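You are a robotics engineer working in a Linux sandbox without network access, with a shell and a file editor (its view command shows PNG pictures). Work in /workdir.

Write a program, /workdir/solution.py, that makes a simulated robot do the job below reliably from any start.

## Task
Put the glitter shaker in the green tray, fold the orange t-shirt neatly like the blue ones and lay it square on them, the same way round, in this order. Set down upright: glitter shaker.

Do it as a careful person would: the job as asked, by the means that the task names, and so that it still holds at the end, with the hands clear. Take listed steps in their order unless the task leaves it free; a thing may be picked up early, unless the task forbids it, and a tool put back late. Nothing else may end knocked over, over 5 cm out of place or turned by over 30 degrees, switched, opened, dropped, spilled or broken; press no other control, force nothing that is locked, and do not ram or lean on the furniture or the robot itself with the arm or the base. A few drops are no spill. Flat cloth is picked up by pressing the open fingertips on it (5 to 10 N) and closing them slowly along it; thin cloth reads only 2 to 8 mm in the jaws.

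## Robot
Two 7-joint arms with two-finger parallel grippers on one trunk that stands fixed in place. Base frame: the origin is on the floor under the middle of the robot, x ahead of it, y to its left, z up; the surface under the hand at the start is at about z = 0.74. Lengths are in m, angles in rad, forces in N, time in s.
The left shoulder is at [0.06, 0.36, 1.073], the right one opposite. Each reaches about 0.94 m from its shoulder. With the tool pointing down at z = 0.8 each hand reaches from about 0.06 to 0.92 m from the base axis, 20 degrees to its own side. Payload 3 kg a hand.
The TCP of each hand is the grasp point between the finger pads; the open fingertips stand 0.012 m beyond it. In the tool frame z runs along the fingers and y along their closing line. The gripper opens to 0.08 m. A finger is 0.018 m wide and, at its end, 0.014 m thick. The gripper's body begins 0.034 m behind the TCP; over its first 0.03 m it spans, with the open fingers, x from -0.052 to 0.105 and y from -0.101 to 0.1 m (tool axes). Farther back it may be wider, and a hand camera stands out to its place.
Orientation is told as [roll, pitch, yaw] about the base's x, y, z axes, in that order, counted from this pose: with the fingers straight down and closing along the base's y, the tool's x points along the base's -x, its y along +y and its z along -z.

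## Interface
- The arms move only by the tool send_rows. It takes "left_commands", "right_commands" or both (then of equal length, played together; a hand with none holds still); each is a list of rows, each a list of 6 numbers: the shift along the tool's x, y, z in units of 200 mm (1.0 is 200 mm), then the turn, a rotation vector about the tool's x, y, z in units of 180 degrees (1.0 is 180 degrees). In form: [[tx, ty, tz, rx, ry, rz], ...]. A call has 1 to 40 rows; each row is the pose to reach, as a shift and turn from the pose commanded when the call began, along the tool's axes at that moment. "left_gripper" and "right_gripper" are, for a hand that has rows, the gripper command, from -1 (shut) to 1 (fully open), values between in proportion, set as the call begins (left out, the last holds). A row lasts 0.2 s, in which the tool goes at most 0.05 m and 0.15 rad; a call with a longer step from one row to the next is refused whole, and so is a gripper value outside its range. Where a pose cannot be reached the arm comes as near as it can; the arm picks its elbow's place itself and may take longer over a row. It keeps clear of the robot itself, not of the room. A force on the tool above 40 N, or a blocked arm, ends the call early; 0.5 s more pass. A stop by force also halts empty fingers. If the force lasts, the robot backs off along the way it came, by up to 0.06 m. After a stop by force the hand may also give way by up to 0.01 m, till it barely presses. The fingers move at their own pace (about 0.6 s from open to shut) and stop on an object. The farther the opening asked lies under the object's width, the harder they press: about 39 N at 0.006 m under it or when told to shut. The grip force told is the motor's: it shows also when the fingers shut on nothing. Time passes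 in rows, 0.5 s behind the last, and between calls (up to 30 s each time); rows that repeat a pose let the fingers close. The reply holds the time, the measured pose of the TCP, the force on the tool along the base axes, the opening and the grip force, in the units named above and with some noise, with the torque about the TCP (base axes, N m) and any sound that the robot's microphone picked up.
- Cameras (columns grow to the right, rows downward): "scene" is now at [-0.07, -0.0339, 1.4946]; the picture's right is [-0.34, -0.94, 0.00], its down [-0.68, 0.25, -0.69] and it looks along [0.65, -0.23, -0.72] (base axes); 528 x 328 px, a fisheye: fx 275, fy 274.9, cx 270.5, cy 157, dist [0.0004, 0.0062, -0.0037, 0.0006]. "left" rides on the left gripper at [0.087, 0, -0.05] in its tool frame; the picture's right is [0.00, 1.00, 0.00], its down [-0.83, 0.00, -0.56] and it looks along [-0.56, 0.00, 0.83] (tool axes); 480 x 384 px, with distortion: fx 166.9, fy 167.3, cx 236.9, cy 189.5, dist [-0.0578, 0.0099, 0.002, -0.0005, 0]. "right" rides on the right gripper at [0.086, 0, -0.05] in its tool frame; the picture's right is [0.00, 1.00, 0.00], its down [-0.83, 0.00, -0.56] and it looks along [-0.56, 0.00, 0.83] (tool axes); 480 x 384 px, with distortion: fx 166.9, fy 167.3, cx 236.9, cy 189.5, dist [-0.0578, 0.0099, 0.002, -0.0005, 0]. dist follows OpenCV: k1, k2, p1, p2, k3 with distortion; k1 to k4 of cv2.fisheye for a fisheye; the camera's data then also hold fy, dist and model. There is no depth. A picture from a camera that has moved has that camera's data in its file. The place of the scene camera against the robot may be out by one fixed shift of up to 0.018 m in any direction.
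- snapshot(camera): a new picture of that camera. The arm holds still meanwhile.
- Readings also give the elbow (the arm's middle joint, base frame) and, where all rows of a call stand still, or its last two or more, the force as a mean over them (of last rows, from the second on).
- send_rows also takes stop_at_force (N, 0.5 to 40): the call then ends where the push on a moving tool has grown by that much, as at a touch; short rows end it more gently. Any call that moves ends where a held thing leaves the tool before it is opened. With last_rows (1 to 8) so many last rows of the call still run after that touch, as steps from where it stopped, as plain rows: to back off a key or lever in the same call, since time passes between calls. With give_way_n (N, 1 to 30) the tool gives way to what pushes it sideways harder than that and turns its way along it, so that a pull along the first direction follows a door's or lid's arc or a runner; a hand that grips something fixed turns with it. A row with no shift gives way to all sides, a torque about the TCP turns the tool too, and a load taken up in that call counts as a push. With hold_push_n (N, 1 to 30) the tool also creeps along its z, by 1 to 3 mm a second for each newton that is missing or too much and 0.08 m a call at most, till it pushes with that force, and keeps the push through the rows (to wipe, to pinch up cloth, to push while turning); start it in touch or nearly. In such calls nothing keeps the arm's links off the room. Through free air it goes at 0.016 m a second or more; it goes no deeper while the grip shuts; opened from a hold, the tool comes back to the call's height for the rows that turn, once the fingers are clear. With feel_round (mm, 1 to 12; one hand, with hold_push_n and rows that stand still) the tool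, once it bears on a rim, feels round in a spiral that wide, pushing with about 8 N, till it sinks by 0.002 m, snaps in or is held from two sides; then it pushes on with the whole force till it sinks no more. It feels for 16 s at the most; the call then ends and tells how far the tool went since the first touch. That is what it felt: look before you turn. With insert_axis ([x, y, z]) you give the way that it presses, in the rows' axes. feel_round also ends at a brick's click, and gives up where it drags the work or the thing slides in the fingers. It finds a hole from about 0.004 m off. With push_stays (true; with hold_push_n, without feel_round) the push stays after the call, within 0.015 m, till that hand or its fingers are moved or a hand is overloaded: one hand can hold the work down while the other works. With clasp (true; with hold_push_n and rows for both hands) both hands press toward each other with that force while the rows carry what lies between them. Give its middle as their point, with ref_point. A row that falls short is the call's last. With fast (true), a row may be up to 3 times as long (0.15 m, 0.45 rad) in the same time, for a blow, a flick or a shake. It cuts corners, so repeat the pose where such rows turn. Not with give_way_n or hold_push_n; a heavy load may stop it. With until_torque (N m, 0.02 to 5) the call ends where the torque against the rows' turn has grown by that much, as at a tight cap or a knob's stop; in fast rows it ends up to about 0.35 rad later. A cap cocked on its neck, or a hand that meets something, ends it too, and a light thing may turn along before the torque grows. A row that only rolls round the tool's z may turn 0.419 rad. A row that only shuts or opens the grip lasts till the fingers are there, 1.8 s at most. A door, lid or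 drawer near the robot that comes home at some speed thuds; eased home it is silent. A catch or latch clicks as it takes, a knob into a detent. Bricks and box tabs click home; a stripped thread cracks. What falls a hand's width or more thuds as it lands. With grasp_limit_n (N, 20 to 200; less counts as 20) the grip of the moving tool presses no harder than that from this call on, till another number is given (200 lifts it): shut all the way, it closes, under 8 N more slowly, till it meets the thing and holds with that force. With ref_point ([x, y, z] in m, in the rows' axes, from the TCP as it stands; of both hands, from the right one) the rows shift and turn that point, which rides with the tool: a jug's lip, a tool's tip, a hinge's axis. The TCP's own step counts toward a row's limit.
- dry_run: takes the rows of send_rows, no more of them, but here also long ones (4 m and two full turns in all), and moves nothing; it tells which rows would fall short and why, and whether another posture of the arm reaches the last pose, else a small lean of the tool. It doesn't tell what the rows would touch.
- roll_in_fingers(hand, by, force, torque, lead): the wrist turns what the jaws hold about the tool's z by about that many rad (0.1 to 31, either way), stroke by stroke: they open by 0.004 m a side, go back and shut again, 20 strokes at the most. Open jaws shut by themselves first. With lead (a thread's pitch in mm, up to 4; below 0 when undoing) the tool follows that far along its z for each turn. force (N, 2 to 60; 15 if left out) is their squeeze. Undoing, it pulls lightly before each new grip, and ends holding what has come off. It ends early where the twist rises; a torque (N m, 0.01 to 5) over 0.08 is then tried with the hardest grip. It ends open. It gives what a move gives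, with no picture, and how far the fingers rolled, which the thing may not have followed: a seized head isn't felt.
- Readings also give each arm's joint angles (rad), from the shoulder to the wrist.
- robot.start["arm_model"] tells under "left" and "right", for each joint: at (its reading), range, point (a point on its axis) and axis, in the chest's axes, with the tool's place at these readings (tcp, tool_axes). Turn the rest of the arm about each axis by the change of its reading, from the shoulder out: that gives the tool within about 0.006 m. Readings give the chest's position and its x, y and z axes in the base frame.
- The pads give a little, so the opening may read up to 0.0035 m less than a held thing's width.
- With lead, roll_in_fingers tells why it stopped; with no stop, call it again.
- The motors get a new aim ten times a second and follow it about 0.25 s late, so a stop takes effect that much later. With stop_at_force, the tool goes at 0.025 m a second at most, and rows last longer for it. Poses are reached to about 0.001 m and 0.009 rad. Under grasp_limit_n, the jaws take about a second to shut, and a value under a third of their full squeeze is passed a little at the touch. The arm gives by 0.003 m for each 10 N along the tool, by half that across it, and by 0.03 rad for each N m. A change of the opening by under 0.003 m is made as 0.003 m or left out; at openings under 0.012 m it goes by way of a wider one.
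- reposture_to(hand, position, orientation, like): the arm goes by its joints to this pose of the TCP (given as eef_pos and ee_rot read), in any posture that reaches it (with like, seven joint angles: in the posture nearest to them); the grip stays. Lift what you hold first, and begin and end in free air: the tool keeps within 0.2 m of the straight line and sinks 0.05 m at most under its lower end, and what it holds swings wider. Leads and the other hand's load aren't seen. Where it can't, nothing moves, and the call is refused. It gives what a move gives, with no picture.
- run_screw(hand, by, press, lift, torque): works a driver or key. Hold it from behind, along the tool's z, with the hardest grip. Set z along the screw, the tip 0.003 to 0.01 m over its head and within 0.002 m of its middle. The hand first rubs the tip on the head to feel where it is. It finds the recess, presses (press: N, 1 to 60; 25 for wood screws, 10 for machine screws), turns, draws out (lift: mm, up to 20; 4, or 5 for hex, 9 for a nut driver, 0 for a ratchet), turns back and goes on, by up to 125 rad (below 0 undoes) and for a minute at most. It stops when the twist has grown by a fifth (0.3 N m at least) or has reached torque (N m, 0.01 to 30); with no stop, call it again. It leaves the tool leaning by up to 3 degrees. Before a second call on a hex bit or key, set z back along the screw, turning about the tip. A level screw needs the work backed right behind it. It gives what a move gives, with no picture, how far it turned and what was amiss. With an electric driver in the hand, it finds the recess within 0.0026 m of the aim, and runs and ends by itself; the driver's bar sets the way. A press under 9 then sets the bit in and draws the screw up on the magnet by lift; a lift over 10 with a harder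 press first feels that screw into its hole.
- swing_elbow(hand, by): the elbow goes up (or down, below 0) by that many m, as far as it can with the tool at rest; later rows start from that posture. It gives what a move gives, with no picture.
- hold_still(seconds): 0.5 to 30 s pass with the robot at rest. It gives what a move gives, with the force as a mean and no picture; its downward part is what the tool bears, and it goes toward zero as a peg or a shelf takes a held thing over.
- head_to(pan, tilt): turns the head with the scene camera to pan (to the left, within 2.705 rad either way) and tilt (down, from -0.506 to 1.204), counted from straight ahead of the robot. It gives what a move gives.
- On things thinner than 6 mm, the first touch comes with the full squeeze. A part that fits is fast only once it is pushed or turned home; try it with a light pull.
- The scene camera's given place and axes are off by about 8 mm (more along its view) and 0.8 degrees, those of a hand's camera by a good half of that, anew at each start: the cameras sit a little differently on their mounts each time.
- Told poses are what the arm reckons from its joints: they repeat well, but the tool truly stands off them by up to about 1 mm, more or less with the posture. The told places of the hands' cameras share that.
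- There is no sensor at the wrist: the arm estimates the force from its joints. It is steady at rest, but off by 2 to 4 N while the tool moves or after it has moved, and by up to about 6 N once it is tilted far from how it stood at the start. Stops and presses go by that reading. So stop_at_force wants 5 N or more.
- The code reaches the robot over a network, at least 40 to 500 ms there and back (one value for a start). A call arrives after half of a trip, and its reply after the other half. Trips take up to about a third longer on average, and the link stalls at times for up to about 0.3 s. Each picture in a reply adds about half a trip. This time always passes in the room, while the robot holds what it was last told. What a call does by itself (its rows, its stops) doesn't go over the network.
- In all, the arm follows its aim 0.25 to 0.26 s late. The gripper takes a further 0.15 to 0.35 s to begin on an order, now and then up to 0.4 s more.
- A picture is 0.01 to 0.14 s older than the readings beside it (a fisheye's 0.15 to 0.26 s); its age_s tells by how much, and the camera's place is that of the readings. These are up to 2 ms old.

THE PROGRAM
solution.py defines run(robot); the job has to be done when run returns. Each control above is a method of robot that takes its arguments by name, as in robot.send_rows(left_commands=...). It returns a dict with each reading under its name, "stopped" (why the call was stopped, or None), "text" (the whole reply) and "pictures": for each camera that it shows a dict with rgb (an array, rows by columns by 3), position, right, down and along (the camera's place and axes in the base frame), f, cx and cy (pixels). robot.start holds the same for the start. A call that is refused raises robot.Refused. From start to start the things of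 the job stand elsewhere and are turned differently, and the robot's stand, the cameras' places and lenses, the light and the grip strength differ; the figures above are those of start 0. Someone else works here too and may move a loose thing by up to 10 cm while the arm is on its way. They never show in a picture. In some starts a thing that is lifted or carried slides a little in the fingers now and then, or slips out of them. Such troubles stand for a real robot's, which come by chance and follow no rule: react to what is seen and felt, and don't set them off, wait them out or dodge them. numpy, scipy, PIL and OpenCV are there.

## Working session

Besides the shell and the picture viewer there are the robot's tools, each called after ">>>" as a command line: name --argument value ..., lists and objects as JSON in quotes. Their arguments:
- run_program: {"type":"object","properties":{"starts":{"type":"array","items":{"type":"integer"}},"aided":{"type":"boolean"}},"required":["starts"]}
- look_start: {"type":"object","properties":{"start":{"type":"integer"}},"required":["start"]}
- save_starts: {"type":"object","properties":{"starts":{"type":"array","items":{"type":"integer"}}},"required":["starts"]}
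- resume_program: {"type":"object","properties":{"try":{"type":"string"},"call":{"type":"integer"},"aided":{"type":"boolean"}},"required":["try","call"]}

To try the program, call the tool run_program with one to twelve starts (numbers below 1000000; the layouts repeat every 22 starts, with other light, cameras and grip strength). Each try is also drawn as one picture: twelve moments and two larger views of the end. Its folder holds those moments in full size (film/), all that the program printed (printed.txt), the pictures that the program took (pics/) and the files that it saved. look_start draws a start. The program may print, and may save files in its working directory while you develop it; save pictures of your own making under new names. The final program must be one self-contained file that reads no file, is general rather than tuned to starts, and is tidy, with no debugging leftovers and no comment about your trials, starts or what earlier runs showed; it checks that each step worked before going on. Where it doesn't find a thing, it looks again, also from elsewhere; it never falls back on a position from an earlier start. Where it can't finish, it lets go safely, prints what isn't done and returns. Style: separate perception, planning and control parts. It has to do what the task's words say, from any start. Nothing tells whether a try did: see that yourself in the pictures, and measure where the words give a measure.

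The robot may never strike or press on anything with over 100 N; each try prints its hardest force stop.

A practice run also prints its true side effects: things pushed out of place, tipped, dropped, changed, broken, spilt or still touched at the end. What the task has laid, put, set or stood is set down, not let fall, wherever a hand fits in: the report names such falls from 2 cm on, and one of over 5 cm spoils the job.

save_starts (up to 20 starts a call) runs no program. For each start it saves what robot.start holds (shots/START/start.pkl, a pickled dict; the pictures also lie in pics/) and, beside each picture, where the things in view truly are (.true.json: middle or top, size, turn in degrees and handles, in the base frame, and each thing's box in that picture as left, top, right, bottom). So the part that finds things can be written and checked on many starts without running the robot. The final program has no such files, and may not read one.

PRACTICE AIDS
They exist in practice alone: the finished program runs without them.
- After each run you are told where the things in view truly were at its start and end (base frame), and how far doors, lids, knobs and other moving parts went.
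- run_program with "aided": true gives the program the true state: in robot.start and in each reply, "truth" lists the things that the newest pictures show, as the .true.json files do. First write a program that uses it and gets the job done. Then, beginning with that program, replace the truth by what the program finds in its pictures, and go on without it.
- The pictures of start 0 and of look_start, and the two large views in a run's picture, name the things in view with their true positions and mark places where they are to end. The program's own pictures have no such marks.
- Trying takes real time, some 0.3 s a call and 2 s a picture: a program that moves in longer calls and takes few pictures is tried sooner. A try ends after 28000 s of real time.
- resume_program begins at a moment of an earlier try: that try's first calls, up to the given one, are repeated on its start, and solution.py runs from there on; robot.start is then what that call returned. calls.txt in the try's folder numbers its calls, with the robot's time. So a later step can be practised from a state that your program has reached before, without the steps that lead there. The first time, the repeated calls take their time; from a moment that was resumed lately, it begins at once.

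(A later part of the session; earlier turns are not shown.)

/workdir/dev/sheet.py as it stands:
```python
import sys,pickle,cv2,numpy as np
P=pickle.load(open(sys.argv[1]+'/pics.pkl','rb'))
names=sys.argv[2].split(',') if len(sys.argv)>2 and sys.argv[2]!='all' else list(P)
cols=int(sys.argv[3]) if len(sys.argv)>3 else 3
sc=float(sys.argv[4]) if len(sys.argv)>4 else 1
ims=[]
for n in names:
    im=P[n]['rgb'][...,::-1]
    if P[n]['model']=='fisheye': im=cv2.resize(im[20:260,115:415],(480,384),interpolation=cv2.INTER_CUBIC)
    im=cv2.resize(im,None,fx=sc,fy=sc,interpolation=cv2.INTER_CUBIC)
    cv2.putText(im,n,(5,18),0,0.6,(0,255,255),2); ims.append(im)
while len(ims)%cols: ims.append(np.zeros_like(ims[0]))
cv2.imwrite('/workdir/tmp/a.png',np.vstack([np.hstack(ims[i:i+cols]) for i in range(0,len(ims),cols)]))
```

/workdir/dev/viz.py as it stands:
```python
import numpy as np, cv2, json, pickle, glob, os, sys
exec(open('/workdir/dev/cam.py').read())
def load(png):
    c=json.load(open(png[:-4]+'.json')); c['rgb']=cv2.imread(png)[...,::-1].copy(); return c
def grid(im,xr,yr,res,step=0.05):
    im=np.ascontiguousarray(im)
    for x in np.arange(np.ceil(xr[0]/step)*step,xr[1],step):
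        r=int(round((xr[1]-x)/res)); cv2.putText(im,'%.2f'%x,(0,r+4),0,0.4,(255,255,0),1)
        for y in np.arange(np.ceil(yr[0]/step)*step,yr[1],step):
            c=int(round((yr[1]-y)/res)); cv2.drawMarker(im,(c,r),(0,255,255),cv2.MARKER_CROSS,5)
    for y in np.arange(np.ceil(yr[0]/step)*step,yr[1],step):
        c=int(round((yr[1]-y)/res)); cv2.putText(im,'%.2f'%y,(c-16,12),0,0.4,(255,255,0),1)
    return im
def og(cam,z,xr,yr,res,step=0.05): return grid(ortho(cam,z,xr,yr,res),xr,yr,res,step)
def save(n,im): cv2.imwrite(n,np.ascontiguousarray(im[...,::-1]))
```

```bash
cd /workdir; python3 dev/sheet.py runs/007_start0 all 3; cp tmp/a.png tmp/r7.png; python3 dev/sheet.py runs/010_start0 all 3; cp tmp/a.png tmp/r10.png; cat runs/007_start0/printed.txt | cut -c1-400 | tail -40
```

```text
    truth l0 {'centre': [0.704, 0.06, 0.75], 'corners': [[0.812, 0.22, 0.765], [0.581, 0.225, 0.758], [0.644, -0.203, 0.759], [0.721, -0.195, 0.748]], 'top_z': 0.784, 'own_corners': [[0.644, 0.157, 0.767], [0.622, 0.117, 0.742], [0.71, 0.245, 0.758], [0.664, -0.209, 0.741]], 'lies_open': 0.42, 'neck': [0.67, -0.019, 0.772]}
[touch] real 5.0 clock 36.1 stopped None
    left [0.7127, 0.2428, 0.7547] [0.007, 0.003, -1.573] F [-1.6, -1.0, 6.0] w 0.0401 0.0
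    right [0.6793, -0.1998, 0.7556] [-0.005, -0.004, 1.573] F [-1.4, -1.4, 7.1] w 0.0515 0.1
[shut] real 16.1 clock 38.6 stopped None
    left [0.7126, 0.2429, 0.7551] [0.0, 0.004, -1.573] F [-1.1, 0.7, 3.0] w 0.0023 38.7
    right [0.679, -0.1991, 0.7561] [-0.007, 0.002, 1.572] F [0.1, -1.2, 6.3] w 0.0046 38.8
[lift] real 8.5 clock 40.2 stopped None
    left [0.712, 0.2431, 0.8497] [-0.002, 0.004, -1.573] F [-0.5, -0.4, -0.2] w 0.0023 39.3
    right [0.6783, -0.2001, 0.8502] [-0.002, 0.004, 1.571] F [0.0, -0.3, 0.5] w 0.0046 38.9
[lift2] real 12.9 clock 42.5 stopped None
    left [0.6996, 0.2196, 1.2193] [0.201, 0.0, -1.574] F [-0.5, 0.2, -1.0] w 0.0023 38.9
    right [0.7006, -0.2602, 1.2196] [-0.196, -0.004, 1.573] F [0.7, -0.8, -0.5] w 0.0046 39.1
[far] real 13.1 clock 44.7 stopped None
    left [0.8696, 0.2198, 1.1693] [0.698, -0.002, -1.567] F [-0.2, 1.2, 0.0] w 0.0023 39.2
    right [0.8701, -0.2601, 1.1705] [-0.698, 0.0, 1.571] F [0.4, -0.7, -0.6] w 0.0046 39.5
    truth s4 {'centre': [0.876, -0.041, 1.025], 'corners': [[0.885, 0.221, 1.156], [0.873, 0.226, 1.166], [0.872, -0.279, 1.17], [0.879, -0.281, 1.163]], 'top_z': 1.176, 'own_corners': [[0.863, -0.223, 0.802], [0.894, 0.123, 0.776], [0.868, 0.219, 1.172], [0.876, -0.267, 1.163]], 'lies_open': 0.19, 'neck': [0.841, -0.052, 1.078]}
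[lay] real 23.6 clock 48.9 stopped None
    left [0.5299, 0.2195, 0.8393] [0.007, -0.002, -1.569] F [-1.3, 0.1, 0.9] w 0.0023 38.8
    right [0.5298, -0.2598, 0.8394] [-0.005, -0.004, 1.571] F [-0.2, 1.0, 1.5] w 0.0046 39.2
    truth s5 {'centre': [0.625, -0.044, 0.766], 'corners': [[0.529, 0.227, 0.829], [0.522, -0.269, 0.82], [0.828, -0.232, 0.757], [0.868, 0.117, 0.749]], 'top_z': 0.847, 'own_corners': [[0.83, -0.223, 0.75], [0.868, 0.117, 0.749], [0.53, 0.219, 0.842], [0.529, -0.267, 0.83]], 'lies_open': 0.73, 'neck': [0.494, -0.049, 0.748]}
    truth l5 {'centre': [0.625, -0.044, 0.766], 'corners': [[0.53, 0.227, 0.829], [0.522, -0.269, 0.82], [0.828, -0.232, 0.757], [0.868, 0.117, 0.749]], 'top_z': 0.847, 'own_corners': [[0.83, -0.223, 0.75], [0.868, 0.117, 0.749], [0.53, 0.219, 0.842], [0.53, -0.267, 0.83]], 'lies_open': 0.73, 'neck': [0.495, -0.049, 0.748]}
[lay2] real 10.5 clock 50.3 stopped None
    left [0.4498, 0.2201, 0.8101] [-0.002, -0.002, -1.569] F [0.5, -0.2, -0.6] w 0.0023 39.4
    right [0.4505, -0.26, 0.8099] [0.0, -0.004, 1.573] F [1.4, -0.6, 0.3] w 0.0046 38.9
    truth s6 {'centre': [0.552, -0.047, 0.752], 'corners': [[0.449, 0.227, 0.799], [0.442, -0.269, 0.79], [0.764, -0.24, 0.752], [0.803, 0.11, 0.749]], 'top_z': 0.817, 'own_corners': [[0.762, -0.24, 0.742], [0.803, 0.11, 0.749], [0.45, 0.219, 0.812], [0.449, -0.267, 0.8]], 'lies_open': 0.76, 'neck': [0.416, -0.048, 0.718]}
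    truth l6 {'centre': [0.552, -0.047, 0.752], 'corners': [[0.449, 0.227, 0.799], [0.442, -0.269, 0.791], [0.764, -0.24, 0.752], [0.803, 0.11, 0.749]], 'top_z': 0.818, 'own_corners': [[0.762, -0.24, 0.742], [0.803, 0.11, 0.749], [0.45, 0.219, 0.812], [0.449, -0.267, 0.8]], 'lies_open': 0.76, 'neck': [0.418, -0.048, 0.717]}
[back] real 16.4 clock 52.7 stopped None
    left [0.5999, 0.2202, 0.7652] [0.0, -0.002, -1.569] F [-1.2, -0.2, -0.7] w 0.0023 39.3
    right [0.6001, -0.2598, 0.7659] [0.0, -0.004, 1.573] F [-0.8, -0.8, 1.1] w 0.0046 39.0
    truth s7 {'centre': [0.608, -0.047, 0.75], 'corners': [[0.541, 0.193, 0.748], [0.541, -0.254, 0.742], [0.776, -0.237, 0.752], [0.811, 0.113, 0.748]], 'top_z': 0.794, 'own_corners': [[0.773, -0.238, 0.742], [0.811, 0.113, 0.748], [0.6, 0.22, 0.767], [0.599, -0.267, 0.756]], 'lies_open': 0.6, 'neck': [0.522, -0.052, 0.774]}
    truth l7 {'centre': [0.608, -0.047, 0.75], 'corners': [[0.54, 0.193, 0.748], [0.541, -0.254, 0.742], [0.776, -0.237, 0.752], [0.811, 0.113, 0.748]], 'top_z': 0.796, 'own_corners': [[0.773, -0.238, 0.742], [0.811, 0.113, 0.748], [0.6, 0.22, 0.766], [0.599, -0.267, 0.755]], 'lies_open': 0.6, 'neck': [0.523, -0.052, 0.775]}
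[open] real 10.5 clock 54.1 stopped None
    left [0.5998, 0.2205, 0.7647] [-0.002, -0.002, -1.569] F [-1.4, -0.2, -0.5] w 0.0403 0.1
    right [0.5999, -0.26, 0.765] [0.0, -0.004, 1.573] F [-0.3, 0.3, 0.7] w 0.0405 0.1
[look] real 7.7 clock 58.4 stopped None
    left [0.6202, 0.0999, 1.0498] [0.002, 0.295, 0.004] F [-0.9, 0.1, -0.6] w 0.08 0.0
    right [0.4994, -0.3997, 1.0505] [-0.002, -0.004, 1.573] F [1.2, 0.3, -0.2] w 0.08 0.1
    truth l8 {'centre': [0.603, -0.048, 0.748], 'corners': [[0.532, 0.191, 0.749], [0.515, -0.26, 0.749], [0.776, -0.238, 0.752], [0.811, 0.113, 0.749]], 'top_z': 0.778, 'own_corners': [[0.773, -0.238, 0.742], [0.811, 0.113, 0.749], [0.605, 0.214, 0.755], [0.589, -0.267, 0.747]], 'lies_open': 0.63, 'neck': [0.507, -0.053, 0.763]}
    truth s8 {'centre': [0.603, -0.048, 0.748], 'corners': [[0.532, 0.191, 0.749], [0.515, -0.26, 0.749], [0.776, -0.238, 0.752], [0.811, 0.113, 0.749]], 'top_z': 0.778, 'own_corners': [[0.773, -0.238, 0.742], [0.811, 0.113, 0.749], [0.605, 0.214, 0.755], [0.589, -0.267, 0.747]], 'lies_open': 0.63, 'neck': [0.507, -0.053, 0.763]}
```

View /workdir/tmp/r7.png

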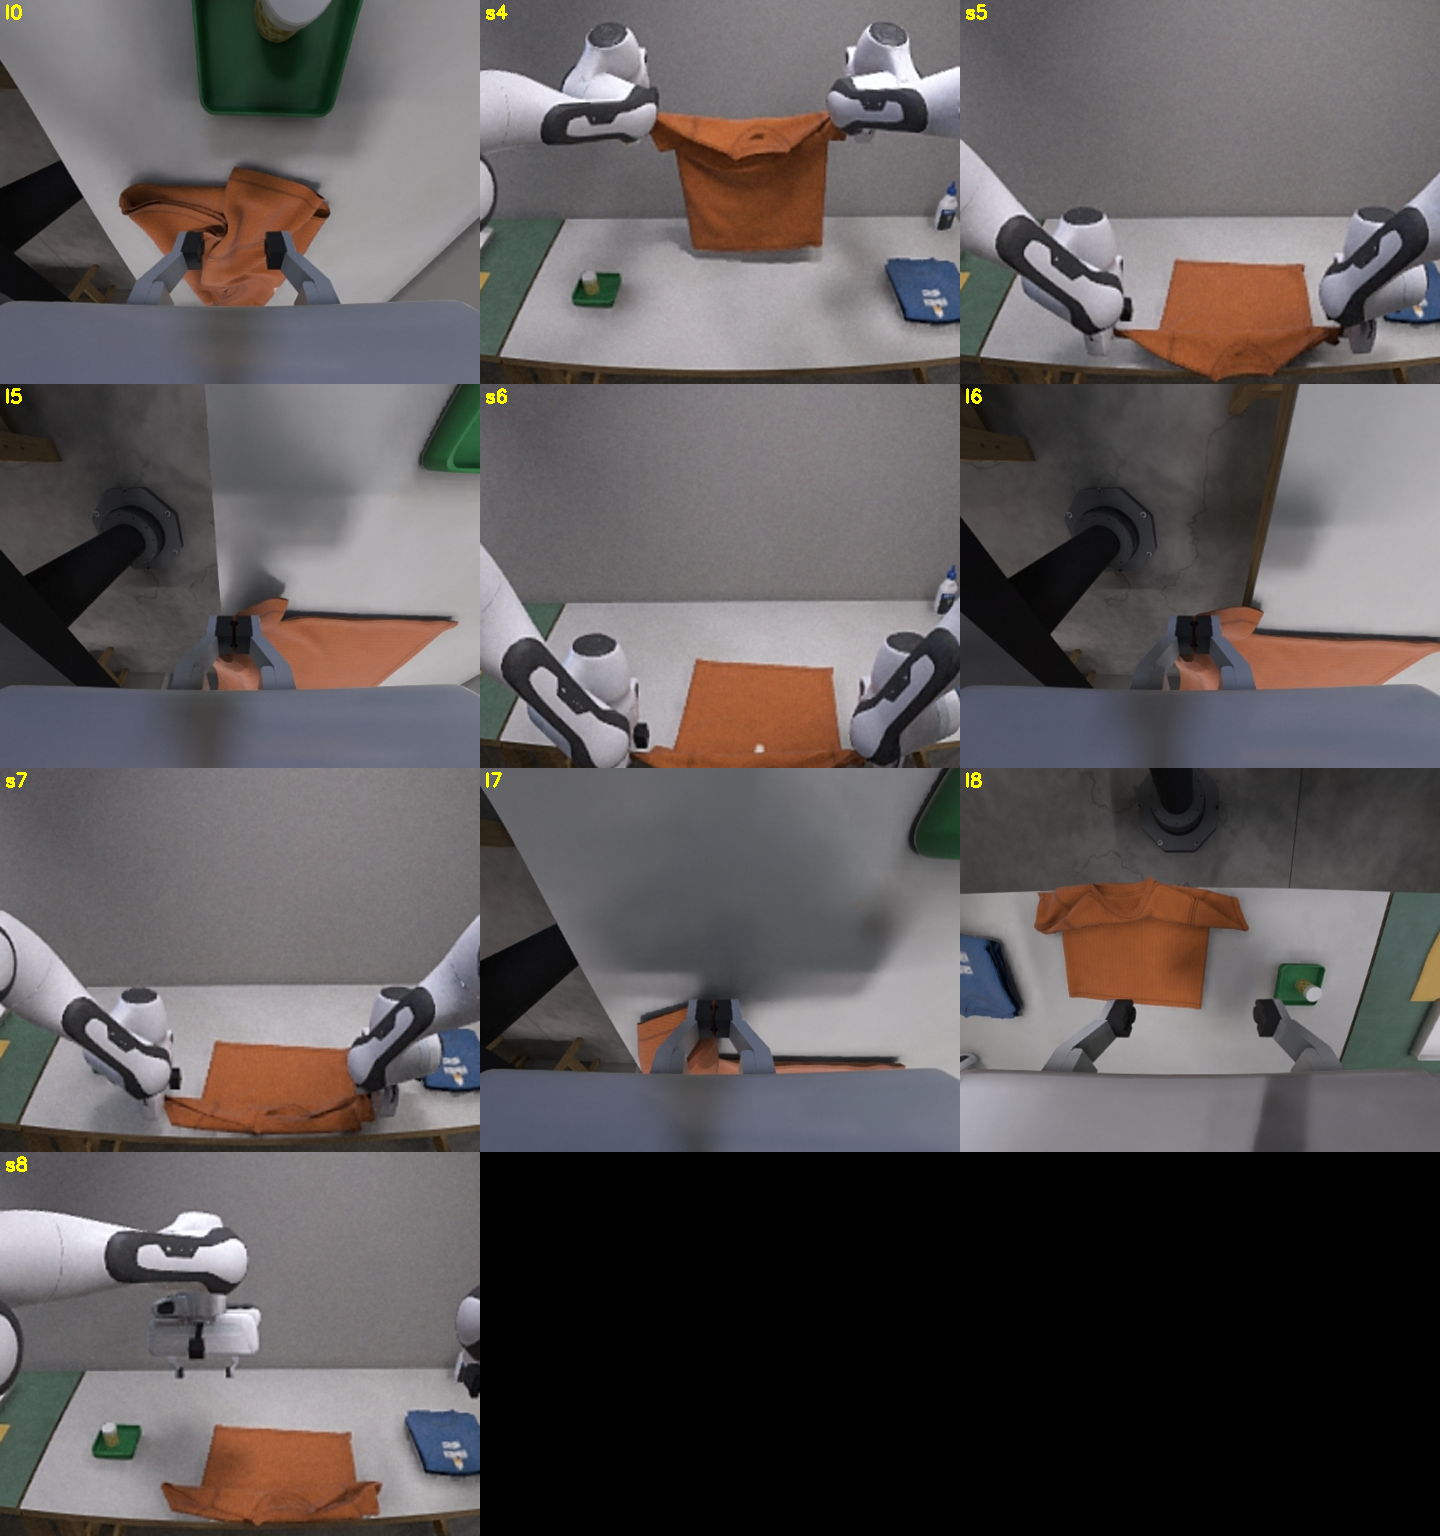

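View /workdir/tmp/r10.png

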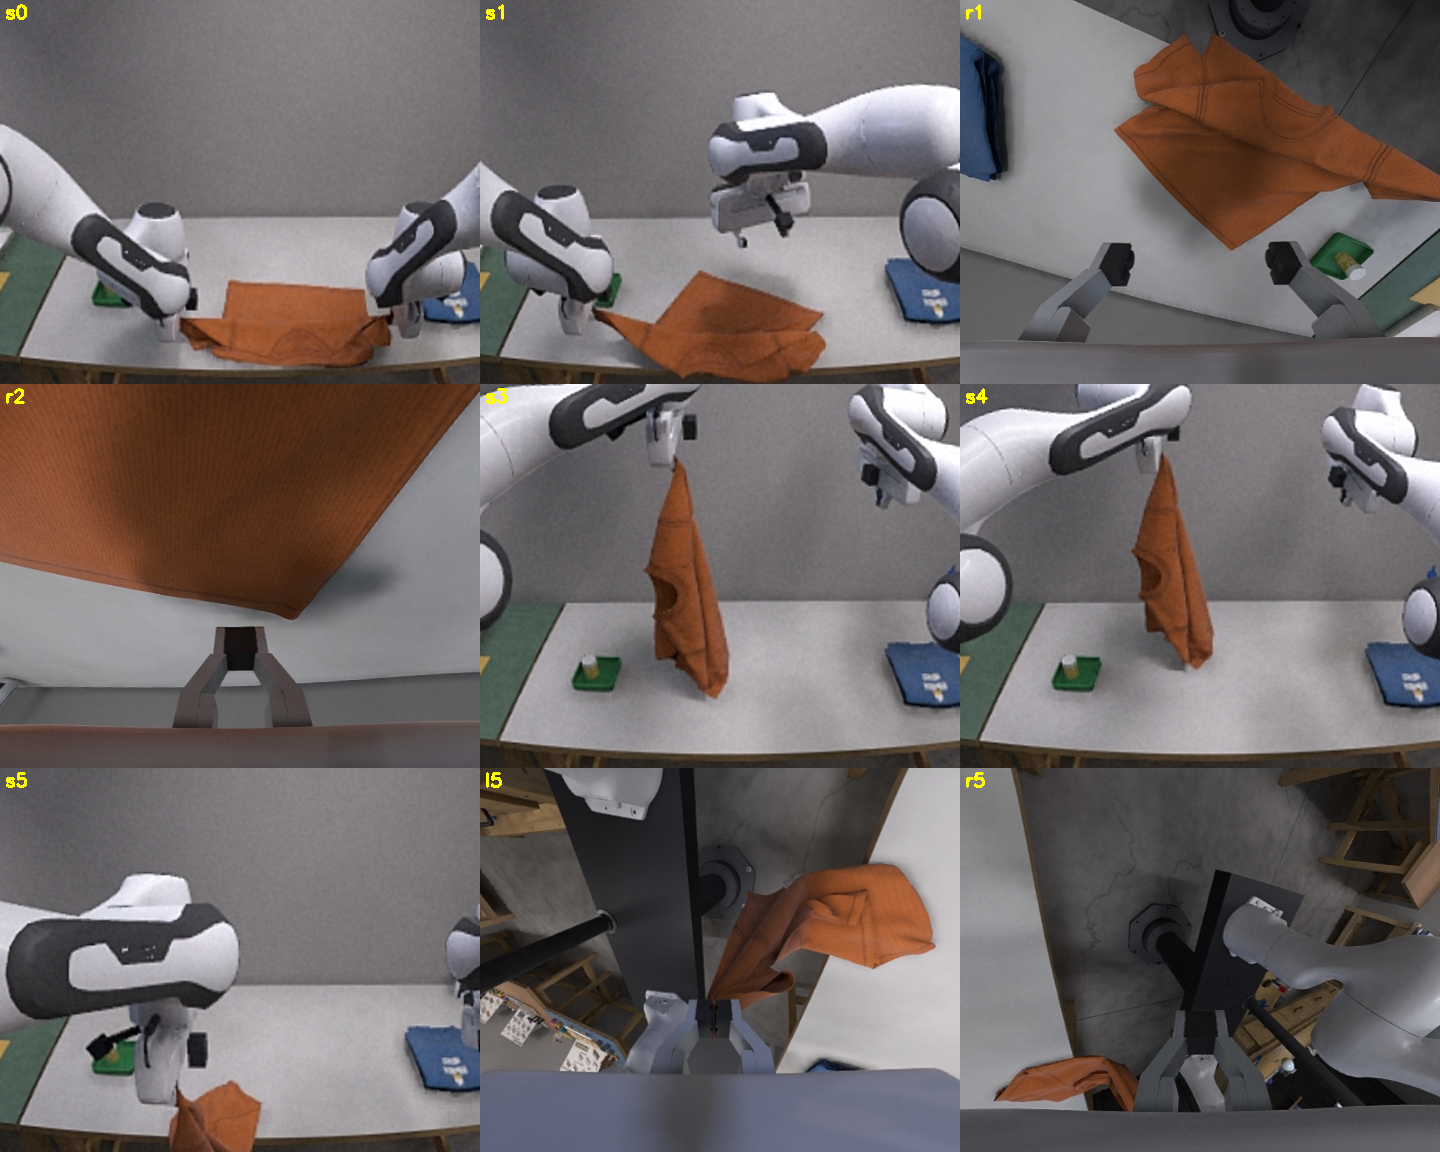

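View /workdir/runs/007_start0/film.png

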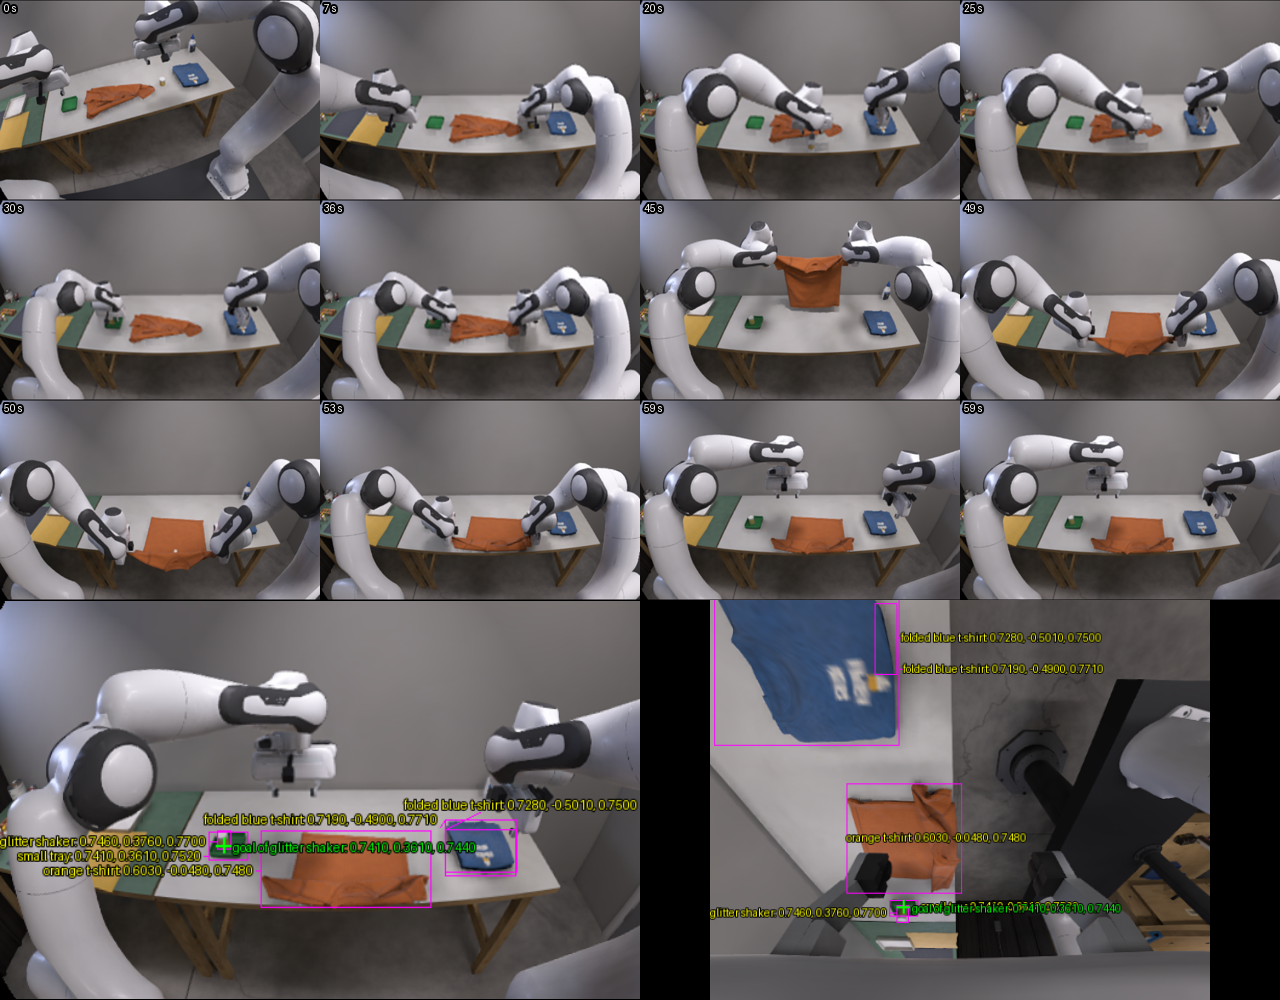

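```bash
cd /workdir; for r in 004 005 006 008 009; do echo == $r; python3 -c "
import pickle,glob
try:
    P=pickle.load(open(glob.glob('runs/${r}_start0/pics.pkl')[0],'rb'))
    for k,v in P.items(): print(k, v['model'], [round(x,3) for x in v['position']],[round(x,2) for x in v['along']])
except Exception as e: print(e)
"; ls runs/${r}_start0/pics | head -30 | tr '\n' ' '; done; ls tmp
```

```text
== 004
l0 radial [np.float64(0.616), np.float64(0.13), np.float64(1.02)] [np.float64(0.01), np.float64(0.0), np.float64(-1.0)]
r0 radial [np.float64(0.656), np.float64(-0.5), np.float64(1.04)] [np.float64(0.01), np.float64(-0.0), np.float64(-1.0)]
l1 radial [np.float64(0.635), np.float64(0.159), np.float64(0.939)] [np.float64(0.01), np.float64(0.0), np.float64(-1.0)]
r1 radial [np.float64(0.676), np.float64(-0.53), np.float64(0.95)] [np.float64(0.01), np.float64(-0.0), np.float64(-1.0)]
l2 radial [np.float64(0.635), np.float64(0.055), np.float64(0.939)] [np.float64(0.01), np.float64(0.0), np.float64(-1.0)]
r2 radial [np.float64(0.534), np.float64(-0.53), np.float64(0.911)] [np.float64(0.56), np.float64(-0.0), np.float64(-0.83)]
l3 radial [np.float64(0.634), np.float64(0.052), np.float64(0.939)] [np.float64(0.01), np.float64(0.0), np.float64(-1.0)]
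r3 radial [np.float64(0.513), np.float64(-0.53), np.float64(0.899)] [np.float64(0.6), np.float64(-0.01), np.float64(-0.8)]
s fisheye [np.float64(-0.06), np.float64(0.0), np.float64(1.501)] [np.float64(0.73), np.float64(0.0), np.float64(-0.68)]
000_left.json 000_left.png 000_right.json 000_right.png 000_scene.json 000_scene.png 002_left.json 002_left.png 003_right.json 003_right.png 006_left.json 006_left.png 007_right.json 007_right.png 009_left.json 009_left.png 010_right.json 010_right.png 012_left.json 012_left.png 013_right.json 013_right.png 017_scene.json 017_scene.png == 005
l0 radial [np.float64(0.705), np.float64(0.314), np.float64(0.869)] [np.float64(-0.0), np.float64(-0.56), np.float64(-0.83)]
r0 radial [np.float64(0.667), np.float64(-0.267), np.float64(0.89)] [np.float64(0.0), np.float64(0.56), np.float64(-0.83)]
l1 radial [np.float64(0.705), np.float64(0.314), np.float64(0.808)] [np.float64(-0.0), np.float64(-0.57), np.float64(-0.82)]
r1 radial [np.float64(0.668), np.float64(-0.267), np.float64(0.806)] [np.float64(0.0), np.float64(0.56), np.float64(-0.83)]
l2 radial [np.float64(0.705), np.float64(0.314), np.float64(0.807)] [np.float64(0.0), np.float64(-0.57), np.float64(-0.82)]
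r2 radial [np.float64(0.668), np.float64(-0.266), np.float64(0.807)] [np.float64(0.0), np.float64(0.56), np.float64(-0.83)]
l3 radial [np.float64(0.704), np.float64(0.314), np.float64(0.898)] [np.float64(-0.0), np.float64(-0.57), np.float64(-0.82)]
r3 radial [np.float64(0.667), np.float64(-0.266), np.float64(0.899)] [np.float64(0.0), np.float64(0.56), np.float64(-0.83)]
s3 fisheye [np.float64(-0.052), np.float64(-0.0), np.float64(1.517)] [np.float64(0.83), np.float64(-0.0), np.float64(-0.56)]
l4 radial [np.float64(0.648), np.float64(0.322), np.float64(1.299)] [np.float64(-0.0), np.float64(-0.57), np.float64(-0.82)]
r4 radial [np.float64(0.65), np.float64(-0.291), np.float64(1.3)] [np.float64(0.0), np.float64(0.56), np.float64(-0.83)]
s4 fisheye [np.float64(-0.052), np.float64(-0.0), np.float64(1.517)] [np.float64(0.83), np.float64(-0.0), np.float64(-0.56)]
000_left.json 000_left.png 000_right.json 000_right.png 000_scene.json 000_scene.png 003_left.json 003_left.png 004_right.json 004_right.png 009_left.json 009_left.png 010_right.json 010_right.png 013_left.json 013_left.png 014_right.json 014_right.png 016_left.json 016_left.png 017_right.json 017_right.png 018_scene.json 018_scene.png 020_left.json 020_left.png 021_right.json 021_right.png 022_scene.json 022_scene.png == 006
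l1 radial [np.float64(0.712), np.float64(0.328), np.float64(0.805)] [np.float64(0.0), np.float64(-0.56), np.float64(-0.83)]
r1 radial [np.float64(0.678), np.float64(-0.286), np.float64(0.807)] [np.float64(0.01), np.float64(0.56), np.float64(-0.83)]
l2 radial [np.float64(0.712), np.float64(0.328), np.float64(0.805)] [np.float64(0.0), np.float64(-0.56), np.float64(-0.83)]
r2 radial [np.float64(0.678), np.float64(-0.286), np.float64(0.807)] [np.float64(0.0), np.float64(0.56), np.float64(-0.83)]
l4 radial [np.float64(0.62), np.float64(0.321), np.float64(1.319)] [np.float64(0.0), np.float64(-0.56), np.float64(-0.83)]
r4 radial [np.float64(0.62), np.float64(-0.322), np.float64(1.32)] [np.float64(-0.0), np.float64(0.56), np.float64(-0.83)]
s4 fisheye [np.float64(-0.052), np.float64(0.0), np.float64(1.517)] [np.float64(0.83), np.float64(0.0), np.float64(-0.56)]
000_left.json 000_left.png 000_right.json 000_right.png 000_scene.json 000_scene.png 006_left.json 006_left.png 007_right.json 007_right.png 010_left.json 010_left.png 011_right.json 011_right.png 015_left.json 015_left.png 016_right.json 016_right.png 017_scene.json 017_scene.png == 008
l1 radial [np.float64(0.692), np.float64(0.054), np.float64(0.783)] [np.float64(0.75), np.float64(-0.08), np.float64(-0.66)]
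r1 radial [np.float64(0.76), np.float64(-0.31), np.float64(0.806)] [np.float64(0.06), np.float64(0.55), np.float64(-0.83)]
s2 fisheye [np.float64(-0.052), np.float64(0.0), np.float64(1.517)] [np.float64(0.83), np.float64(0.0), np.float64(-0.56)]
l2 radial [np.float64(0.474), np.float64(0.06), np.float64(1.3)] [np.float64(0.56), np.float64(-0.0), np.float64(-0.83)]
s3 fisheye [np.float64(-0.052), np.float64(0.0), np.float64(1.517)] [np.float64(0.83), np.float64(0.0), np.float64(-0.56)]
l3 radial [np.float64(0.721), np.float64(0.079), np.float64(0.978)] [np.float64(0.81), np.float64(0.0), np.float64(-0.59)]
052_scene.json 052_scene.png 057_left.json 057_left.png 058_right.json 058_right.png 063_scene.json 063_scene.png 064_left.json 064_left.png 067_scene.json 067_scene.png 068_left.json 068_left.png == 009
l0 radial [np.float64(0.535), np.float64(0.099), np.float64(1.093)] [np.float64(0.28), np.float64(0.0), np.float64(-0.96)]
s0 fisheye [np.float64(-0.052), np.float64(0.0), np.float64(1.517)] [np.float64(0.83), np.float64(0.0), np.float64(-0.56)]
s1 fisheye [np.float64(-0.052), np.float64(0.0), np.float64(1.517)] [np.float64(0.83), np.float64(0.0), np.float64(-0.56)]
l1 radial [np.float64(0.192), np.float64(0.001), np.float64(1.006)] [np.float64(0.75), np.float64(0.12), np.float64(-0.65)]
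s2 fisheye [np.float64(-0.052), np.float64(0.0), np.float64(1.517)] [np.float64(0.83), np.float64(0.0), np.float64(-0.56)]
r2 radial [np.float64(0.295), np.float64(-0.308), np.float64(0.971)] [np.float64(-0.07), np.float64(0.54), np.float64(-0.84)]
044_left.json 044_left.png 045_scene.json 045_scene.png 046_scene.json 046_scene.png 052_scene.json 052_scene.png 053_left.json 053_left.png 057_scene.json 057_scene.png 058_right.json 058_right.png a.png
b.png
m_left0.png
m_left1.png
m_right0.png
m_right1.png
m_scene0.png
m_scene1.png
mont.py
r10.png
r7.png
```

```bash
cd /workdir; cat > tmp/v1.py <<'E'
exec(open('/workdir/dev/viz.py').read())
P=pickle.load(open('runs/004_start0/pics.pkl','rb'))
xr=(0.55,0.85); yr=(-0.25,0.3); res=0.0004
im=og(P['l1'],0.762,xr,yr,res)
oc=[[0.644, 0.157, 0.767], [0.622, 0.117, 0.742], [0.71, 0.245, 0.758], [0.664, -0.209, 0.741],[0.67, -0.019, 0.772]]
for n,p in zip('ABCDN',oc):
    c=(int((yr[1]-p[1])/res),int((xr[1]-p[0])/res)); cv2.circle(im,c,6,(0,0,255),2); cv2.putText(im,n,(c[0]+8,c[1]),0,0.7,(0,0,255),2)
im2=og(P['l3'],0.762,xr,yr,res)
save('tmp/a.png',np.vstack([im,im2]))
E
python3 tmp/v1.py
```

```text
(no output)
```

View /workdir/tmp/a.png

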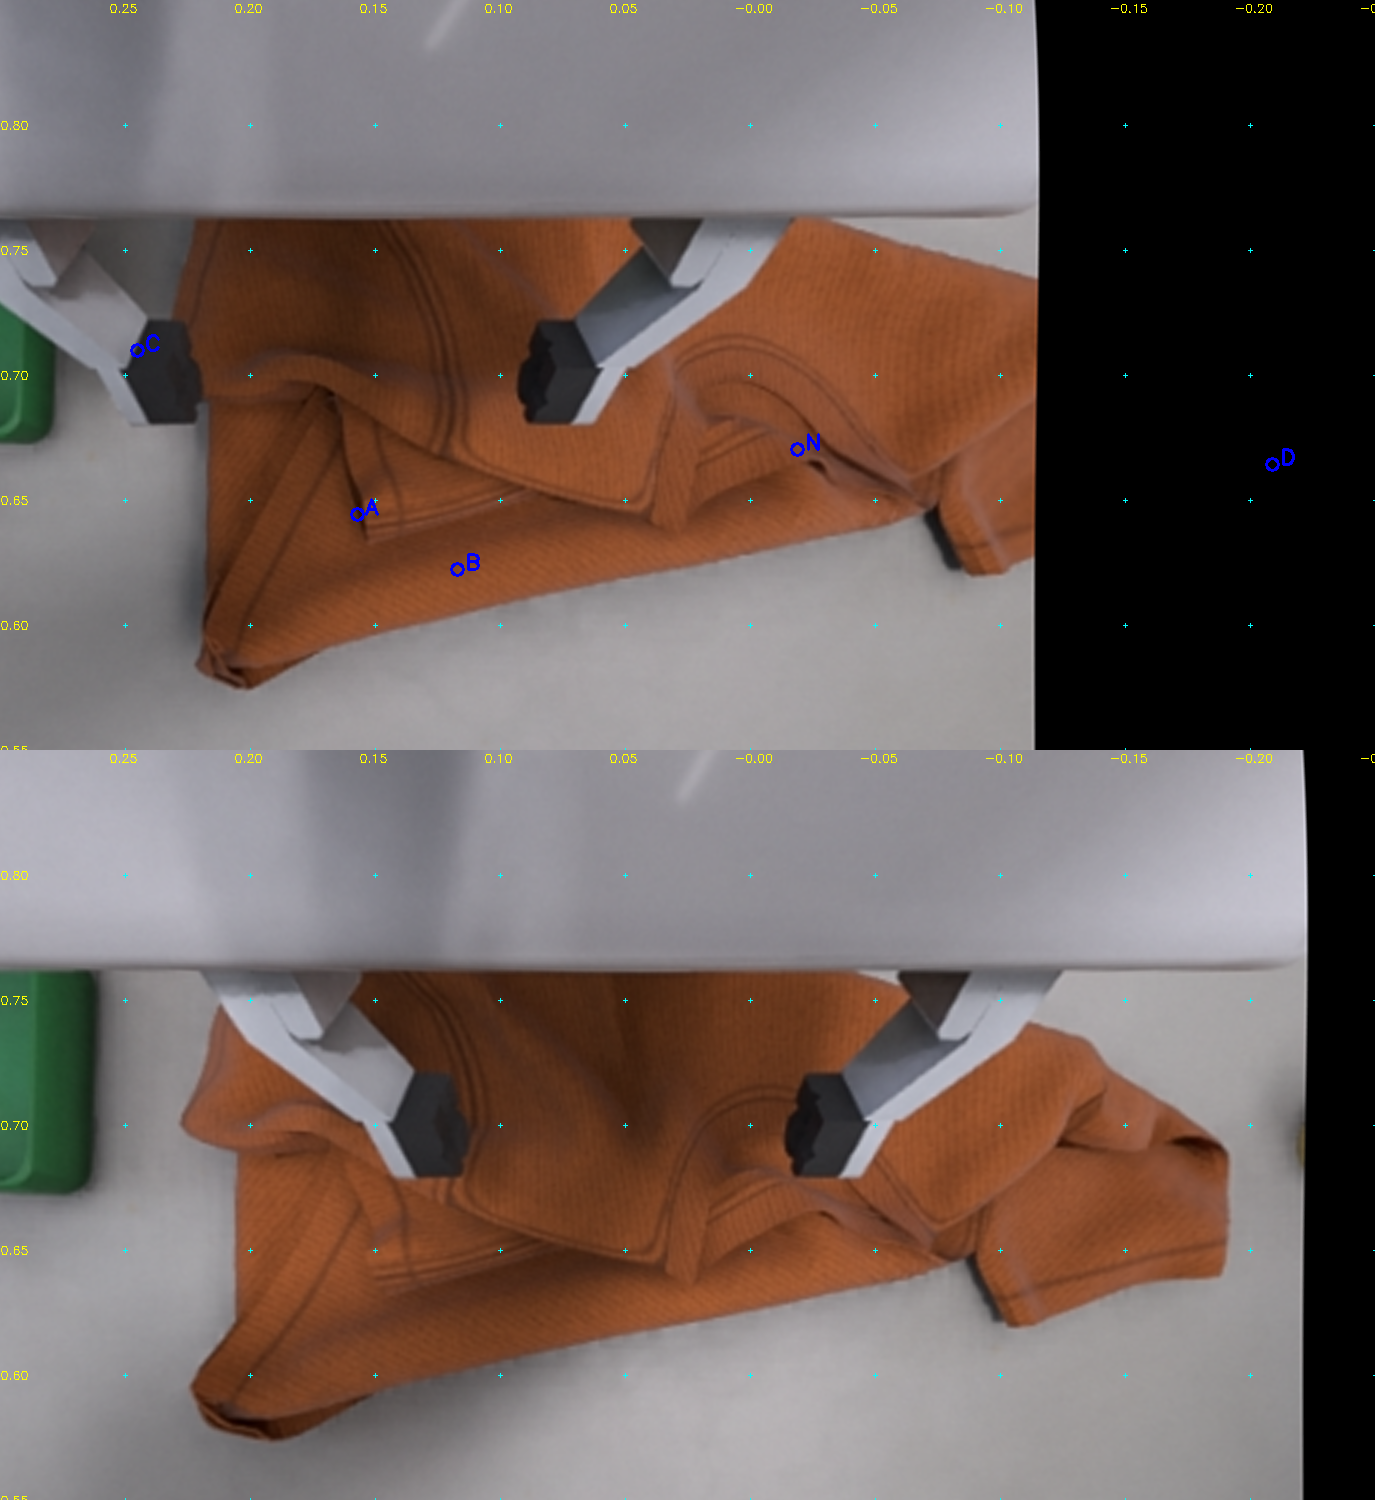

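```bash
cd /workdir; cat > dev/base.py <<'E'
import numpy as np, cv2, pickle, time
from scipy.spatial.transform import Rotation as Rot

DOWN = np.diag([-1.0, 1.0, -1.0])
HANDS = ("left", "right")
SHOULDER = {"left": np.array([0.06, 0.36, 1.073]), "right": np.array([0.06, -0.36, 1.073])}
REACH = 0.705

def at(p, z): return np.array([p[0], p[1], z], float)
def unit(v): v = np.asarray(v, float); return v / np.linalg.norm(v)
def way(a): return np.array([np.cos(a), np.sin(a)])
def bearing(v): return float(np.arctan2(v[1], v[0]))
def wrap(a): return (a + np.pi) % (2 * np.pi) - np.pi

def attitude(yaw, lean=(0.0, 0.0)):
    """Fingers down, turned by yaw, then leant so that the tips point along the level vector lean (rad)."""
    return (Rot.from_rotvec([lean[1], -lean[0], 0.0]) * Rot.from_rotvec([0.0, 0.0, yaw])).as_matrix() @ DOWN

def stretch(hand, p, axis):
    d = p - 0.207 * axis - SHOULDER[hand]
    along = d @ axis
    return np.hypot(along, np.linalg.norm(d - along * axis) - 0.088)

def lean_for(hand, p, toward=None, most=1.2):
    toward = unit((p - SHOULDER[hand])[:2]) if toward is None else toward
    angles = np.arange(0.0, most, 0.005)
    need = np.array([stretch(hand, p, np.r_[toward * np.sin(a), -np.cos(a)]) for a in angles])
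    return toward * angles[np.argmax(need <= max(REACH, need.min()))]

class Pose:
    def __init__(self, p, yaw, lean=None):
        self.p, self.yaw = np.array(p, float), float(yaw)
        self.lean = None if lean is None else np.array(lean, float)

class Arms:
    def __init__(self, robot):
        self.robot = robot
        self.last = robot.start
        self.pose = {}
        for h in HANDS:
            self.sync(h)

    def sync(self, h):
        Q = Rot.from_euler("xyz", self.last[h + "_ee_rot"]).as_matrix() @ DOWN
        z = Q[:, 2]
        s = np.hypot(z[0], z[1])
        lean = z[:2] / max(s, 1e-9) * np.arctan2(s, -z[2])
        level = Rot.from_rotvec([-lean[1], lean[0], 0.0]).as_matrix() @ Q
        mid = self.pose[h].yaw if h in self.pose else (-1.2 if h == "left" else 1.2)
        yaw = mid + wrap(bearing(-level[:, 0]) - mid)
        self.pose[h] = Pose(self.last[h + "_eef_pos"], yaw, lean)

    def rows(self, h, poses):
        p0, Q0 = self.pose[h].p, attitude(self.pose[h].yaw, self.pose[h].lean)
        return [[float(v) for v in np.r_[Q0.T @ (q.p - p0) / 0.2,
                 Rot.from_matrix(Q0.T @ attitude(q.yaw, q.lean)).as_rotvec() / np.pi]] for q in poses]

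    def play(self, paths, grip=None, **kw):
        n = len(next(iter(paths.values())))
        for i in range(0, n, 40):
            args = dict(kw)
            for h, path in paths.items():
                args[h + "_commands"] = self.rows(h, path[i:i + 40])
                if grip and h in grip:
                    args[h + "_gripper"] = float(np.clip(grip[h] / 0.04 - 1, -1, 1))
            self.last = self.robot.send_rows(**args)
            short = "approached as far" in self.last["text"]
            if short or self.last["stopped"]:
                print("CUT", self.last["stopped"], [l for l in self.last["text"].split("\n") if "approached" in l])
                for h in paths:
                    self.sync(h)
                return False
            for h, path in paths.items():
                self.pose[h] = path[i:i + 40][-1]
                if "hold_push_n" in kw:
                    self.sync(h)
        return True

    def trace(self, stages, step=0.04, turn=0.13, hold=0):
        hands = [h for h in HANDS if any(h in s for s in stages)]
        now = {h: self.pose[h] for h in hands}
        paths = {h: [] for h in hands}
        for stage in stages:
            goal = {h: stage.get(h, now[h]) for h in hands}
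            goal = {h: Pose(g.p, g.yaw, lean_for(h, g.p) if g.lean is None else g.lean) for h, g in goal.items()}
            n = 1
            for h in hands:
                a, b = now[h], goal[h]
                n = max(n, np.linalg.norm(b.p - a.p) / stage.get("step", step),
                        np.hypot(b.yaw - a.yaw, np.linalg.norm(b.lean - a.lean)) / turn)
            n = int(np.ceil(n))
            for h in hands:
                a, b = now[h], goal[h]
                paths[h] += [Pose(a.p + (b.p - a.p) * s, a.yaw + (b.yaw - a.yaw) * s, a.lean + (b.lean - a.lean) * s)
                             for s in np.arange(1, n + 1) / n] + [b] * stage.get("hold", 0)
            now = goal
        return {h: p + [p[-1]] * hold for h, p in paths.items()}

    def move(self, *stages, step=0.04, turn=0.13, hold=0, grip=None, **kw):
        return self.play(self.trace(stages, step, turn, hold), grip, **kw)

    def grip(self, widths, **kw):
        return self.play({h: [self.pose[h]] for h in widths}, widths, **kw)
E
cat > dev/util.py <<'E'
PI=np.pi
def truth(robot,name='orange t-shirt'):
    r=robot.snapshot(camera='scene')
    return [t for t in r['truth'] if t['name']==name][0]
E
cat > dev/dbg.py <<'E'
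class Dbg:
    def __init__(s, robot, A):
        s.robot=robot; s.A=A; s.t=time.time(); s.pics={}; s.truth=None
    def tick(s,name):
        r=s.A.last; t=time.time()
        print(f"[{name}] real {t-s.t:.1f} clock {r['clock']} stopped {r['stopped']}")
        for h in HANDS:
            print('   ',h,r[h+'_eef_pos'],r[h+'_ee_rot'],'F',r[h+'_contact_force'],'w',r[h+'_grip_width'],r[h+'_finger_force'])
        for l in r['text'].split('\n'):
            if not l.startswith(('left_','right_','chest','head','clock','left joints','right joints')): print('    >>',l)
        s.t=t
    def snap(s,name,cam):
        r=s.robot.snapshot(camera=cam); s.pics[name]=r['pictures'][cam]
        for th in r.get('truth',[]) or []:
            if th['name']=='orange t-shirt':
                s.truth=th; s.pics[name]['truth']=th
                print('    truth',name,{k:v for k,v in th.items() if k not in('name','box')})
        pickle.dump(s.pics,open('pics.pkl','wb'))
        return r['pictures'][cam]
E
cat > dev/mk.sh <<'E'
cd /workdir; cat dev/base.py dev/dbg.py dev/util.py dev/$1.py > solution.py; python3 -c "import ast;ast.parse(open('solution.py').read())"
E
cat > dev/e7.py <<'E'
def run(robot):
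    A = Arms(robot); D=Dbg(robot,A)
    c=-0.05; s=0.24
    def two(x,z,**k): return dict(left=Pose([x,c+s,z],-PI/2),right=Pose([x,c-s,z],PI/2),**k)
    A.move(two(0.68,1.17),two(0.55,1.17,step=0.03),two(0.55,1.12,step=0.03),two(0.86,0.83))
    D.tick('lay'); D.snap('s0','scene')
    A.move(dict(right=Pose([0.88,c-s+0.01,0.775],PI/2)))
    A.grip({'right':0.04}); D.tick('open')
    A.move(dict(right=Pose([0.86,c-s,0.88],PI/2)),dict(right=Pose([0.55,0.03,0.92],0)),grip={'right':0.03},step=0.048)
    D.tick('look'); D.snap('r1','right'); D.snap('s1','scene')
    oc=np.array(D.truth['own_corners'])[:,:2]
    hr,hl=oc[0],oc[1]; e=unit(hr-hl); n=np.array([-e[1],e[0]]); a=bearing(n)
    R=hl+0.016*e+0.012*n
    A.move(dict(right=Pose(at(R,0.79),a)),dict(right=Pose(at(R,0.7525),a),step=0.015)); D.tick('touch')
    D.snap('r2','right')
    A.grip({'right':0}); D.tick('shut')
    D.snap('r3','right')
    def side(x,z,dz=0.083,**k): return dict(left=Pose([x,0.16,z+dz],-PI/2),right=Pose([x,-0.205,z],PI/2),**k)
    A.move(dict(left=Pose([0.82,0.19,0.98],-PI/2),right=Pose([0.55,0.0,0.95],0.5)),
           dict(left=Pose([0.76,0.18,1.15],-PI/2),right=Pose([0.60,-0.13,1.08],1.1)),
           side(0.72,1.21),hold=2,step=0.045); D.tick('hang')
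    D.snap('s3','scene')
    A.move(side(0.88,1.19),step=0.03); D.tick('far')
    D.snap('s4','scene')
    A.move(side(0.87,1.16),side(0.55,0.815)); D.tick('lay')
    D.snap('s5','scene'); D.snap('l5','left'); D.snap('r5','right')
    A.move(dict(left=Pose([0.61,0.16,0.87],-PI/2),right=Pose([0.58,-0.205,0.80],PI/2)),
           dict(left=Pose([0.705,0.16,0.77],-PI/2),right=Pose([0.61,-0.205,0.765],PI/2)),step=0.03); D.tick('fold')
    A.grip({'left':0.04,'right':0.04})
    A.move(dict(left=Pose([0.705,0.16,0.87],-PI/2),right=Pose([0.61,-0.205,0.87],PI/2)),
           dict(left=Pose([0.62,0.05,1.05],0,[-0.3,0]),right=Pose([0.5,-0.4,1.05],PI/2)),step=0.048); D.tick('look')
    D.snap('l8','left'); D.snap('s8','scene')
E
bash dev/mk.sh e7; python3 - <<'E'
exec(open('/workdir/dev/base.py').read())
print(attitude(0,[0.3,0])[:,2], Rot.from_euler('xyz',[0,0.3,0]).as_matrix()@DOWN[:,2])
for p in ([0.86,0.19,0.83],[0.88,0.16,1.27],[0.88,-0.205,1.19],[0.88,-0.28,0.775]):
    h='left' if p[1]>0 else 'right'
    print(p,lean_for(h,np.array(p)))
E
```

```text
[ 0.29552021  0.         -0.95533649] [-0.29552021  0.         -0.95533649]
[0.86, 0.19, 0.83] [ 0.13205144 -0.02806093]
[0.88, 0.16, 1.27] [ 0.70435225 -0.17179323]
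[0.88, -0.205, 1.19] [0.5011259  0.09472502]
[0.88, -0.28, 0.775] [0.2040313  0.01990549]
```

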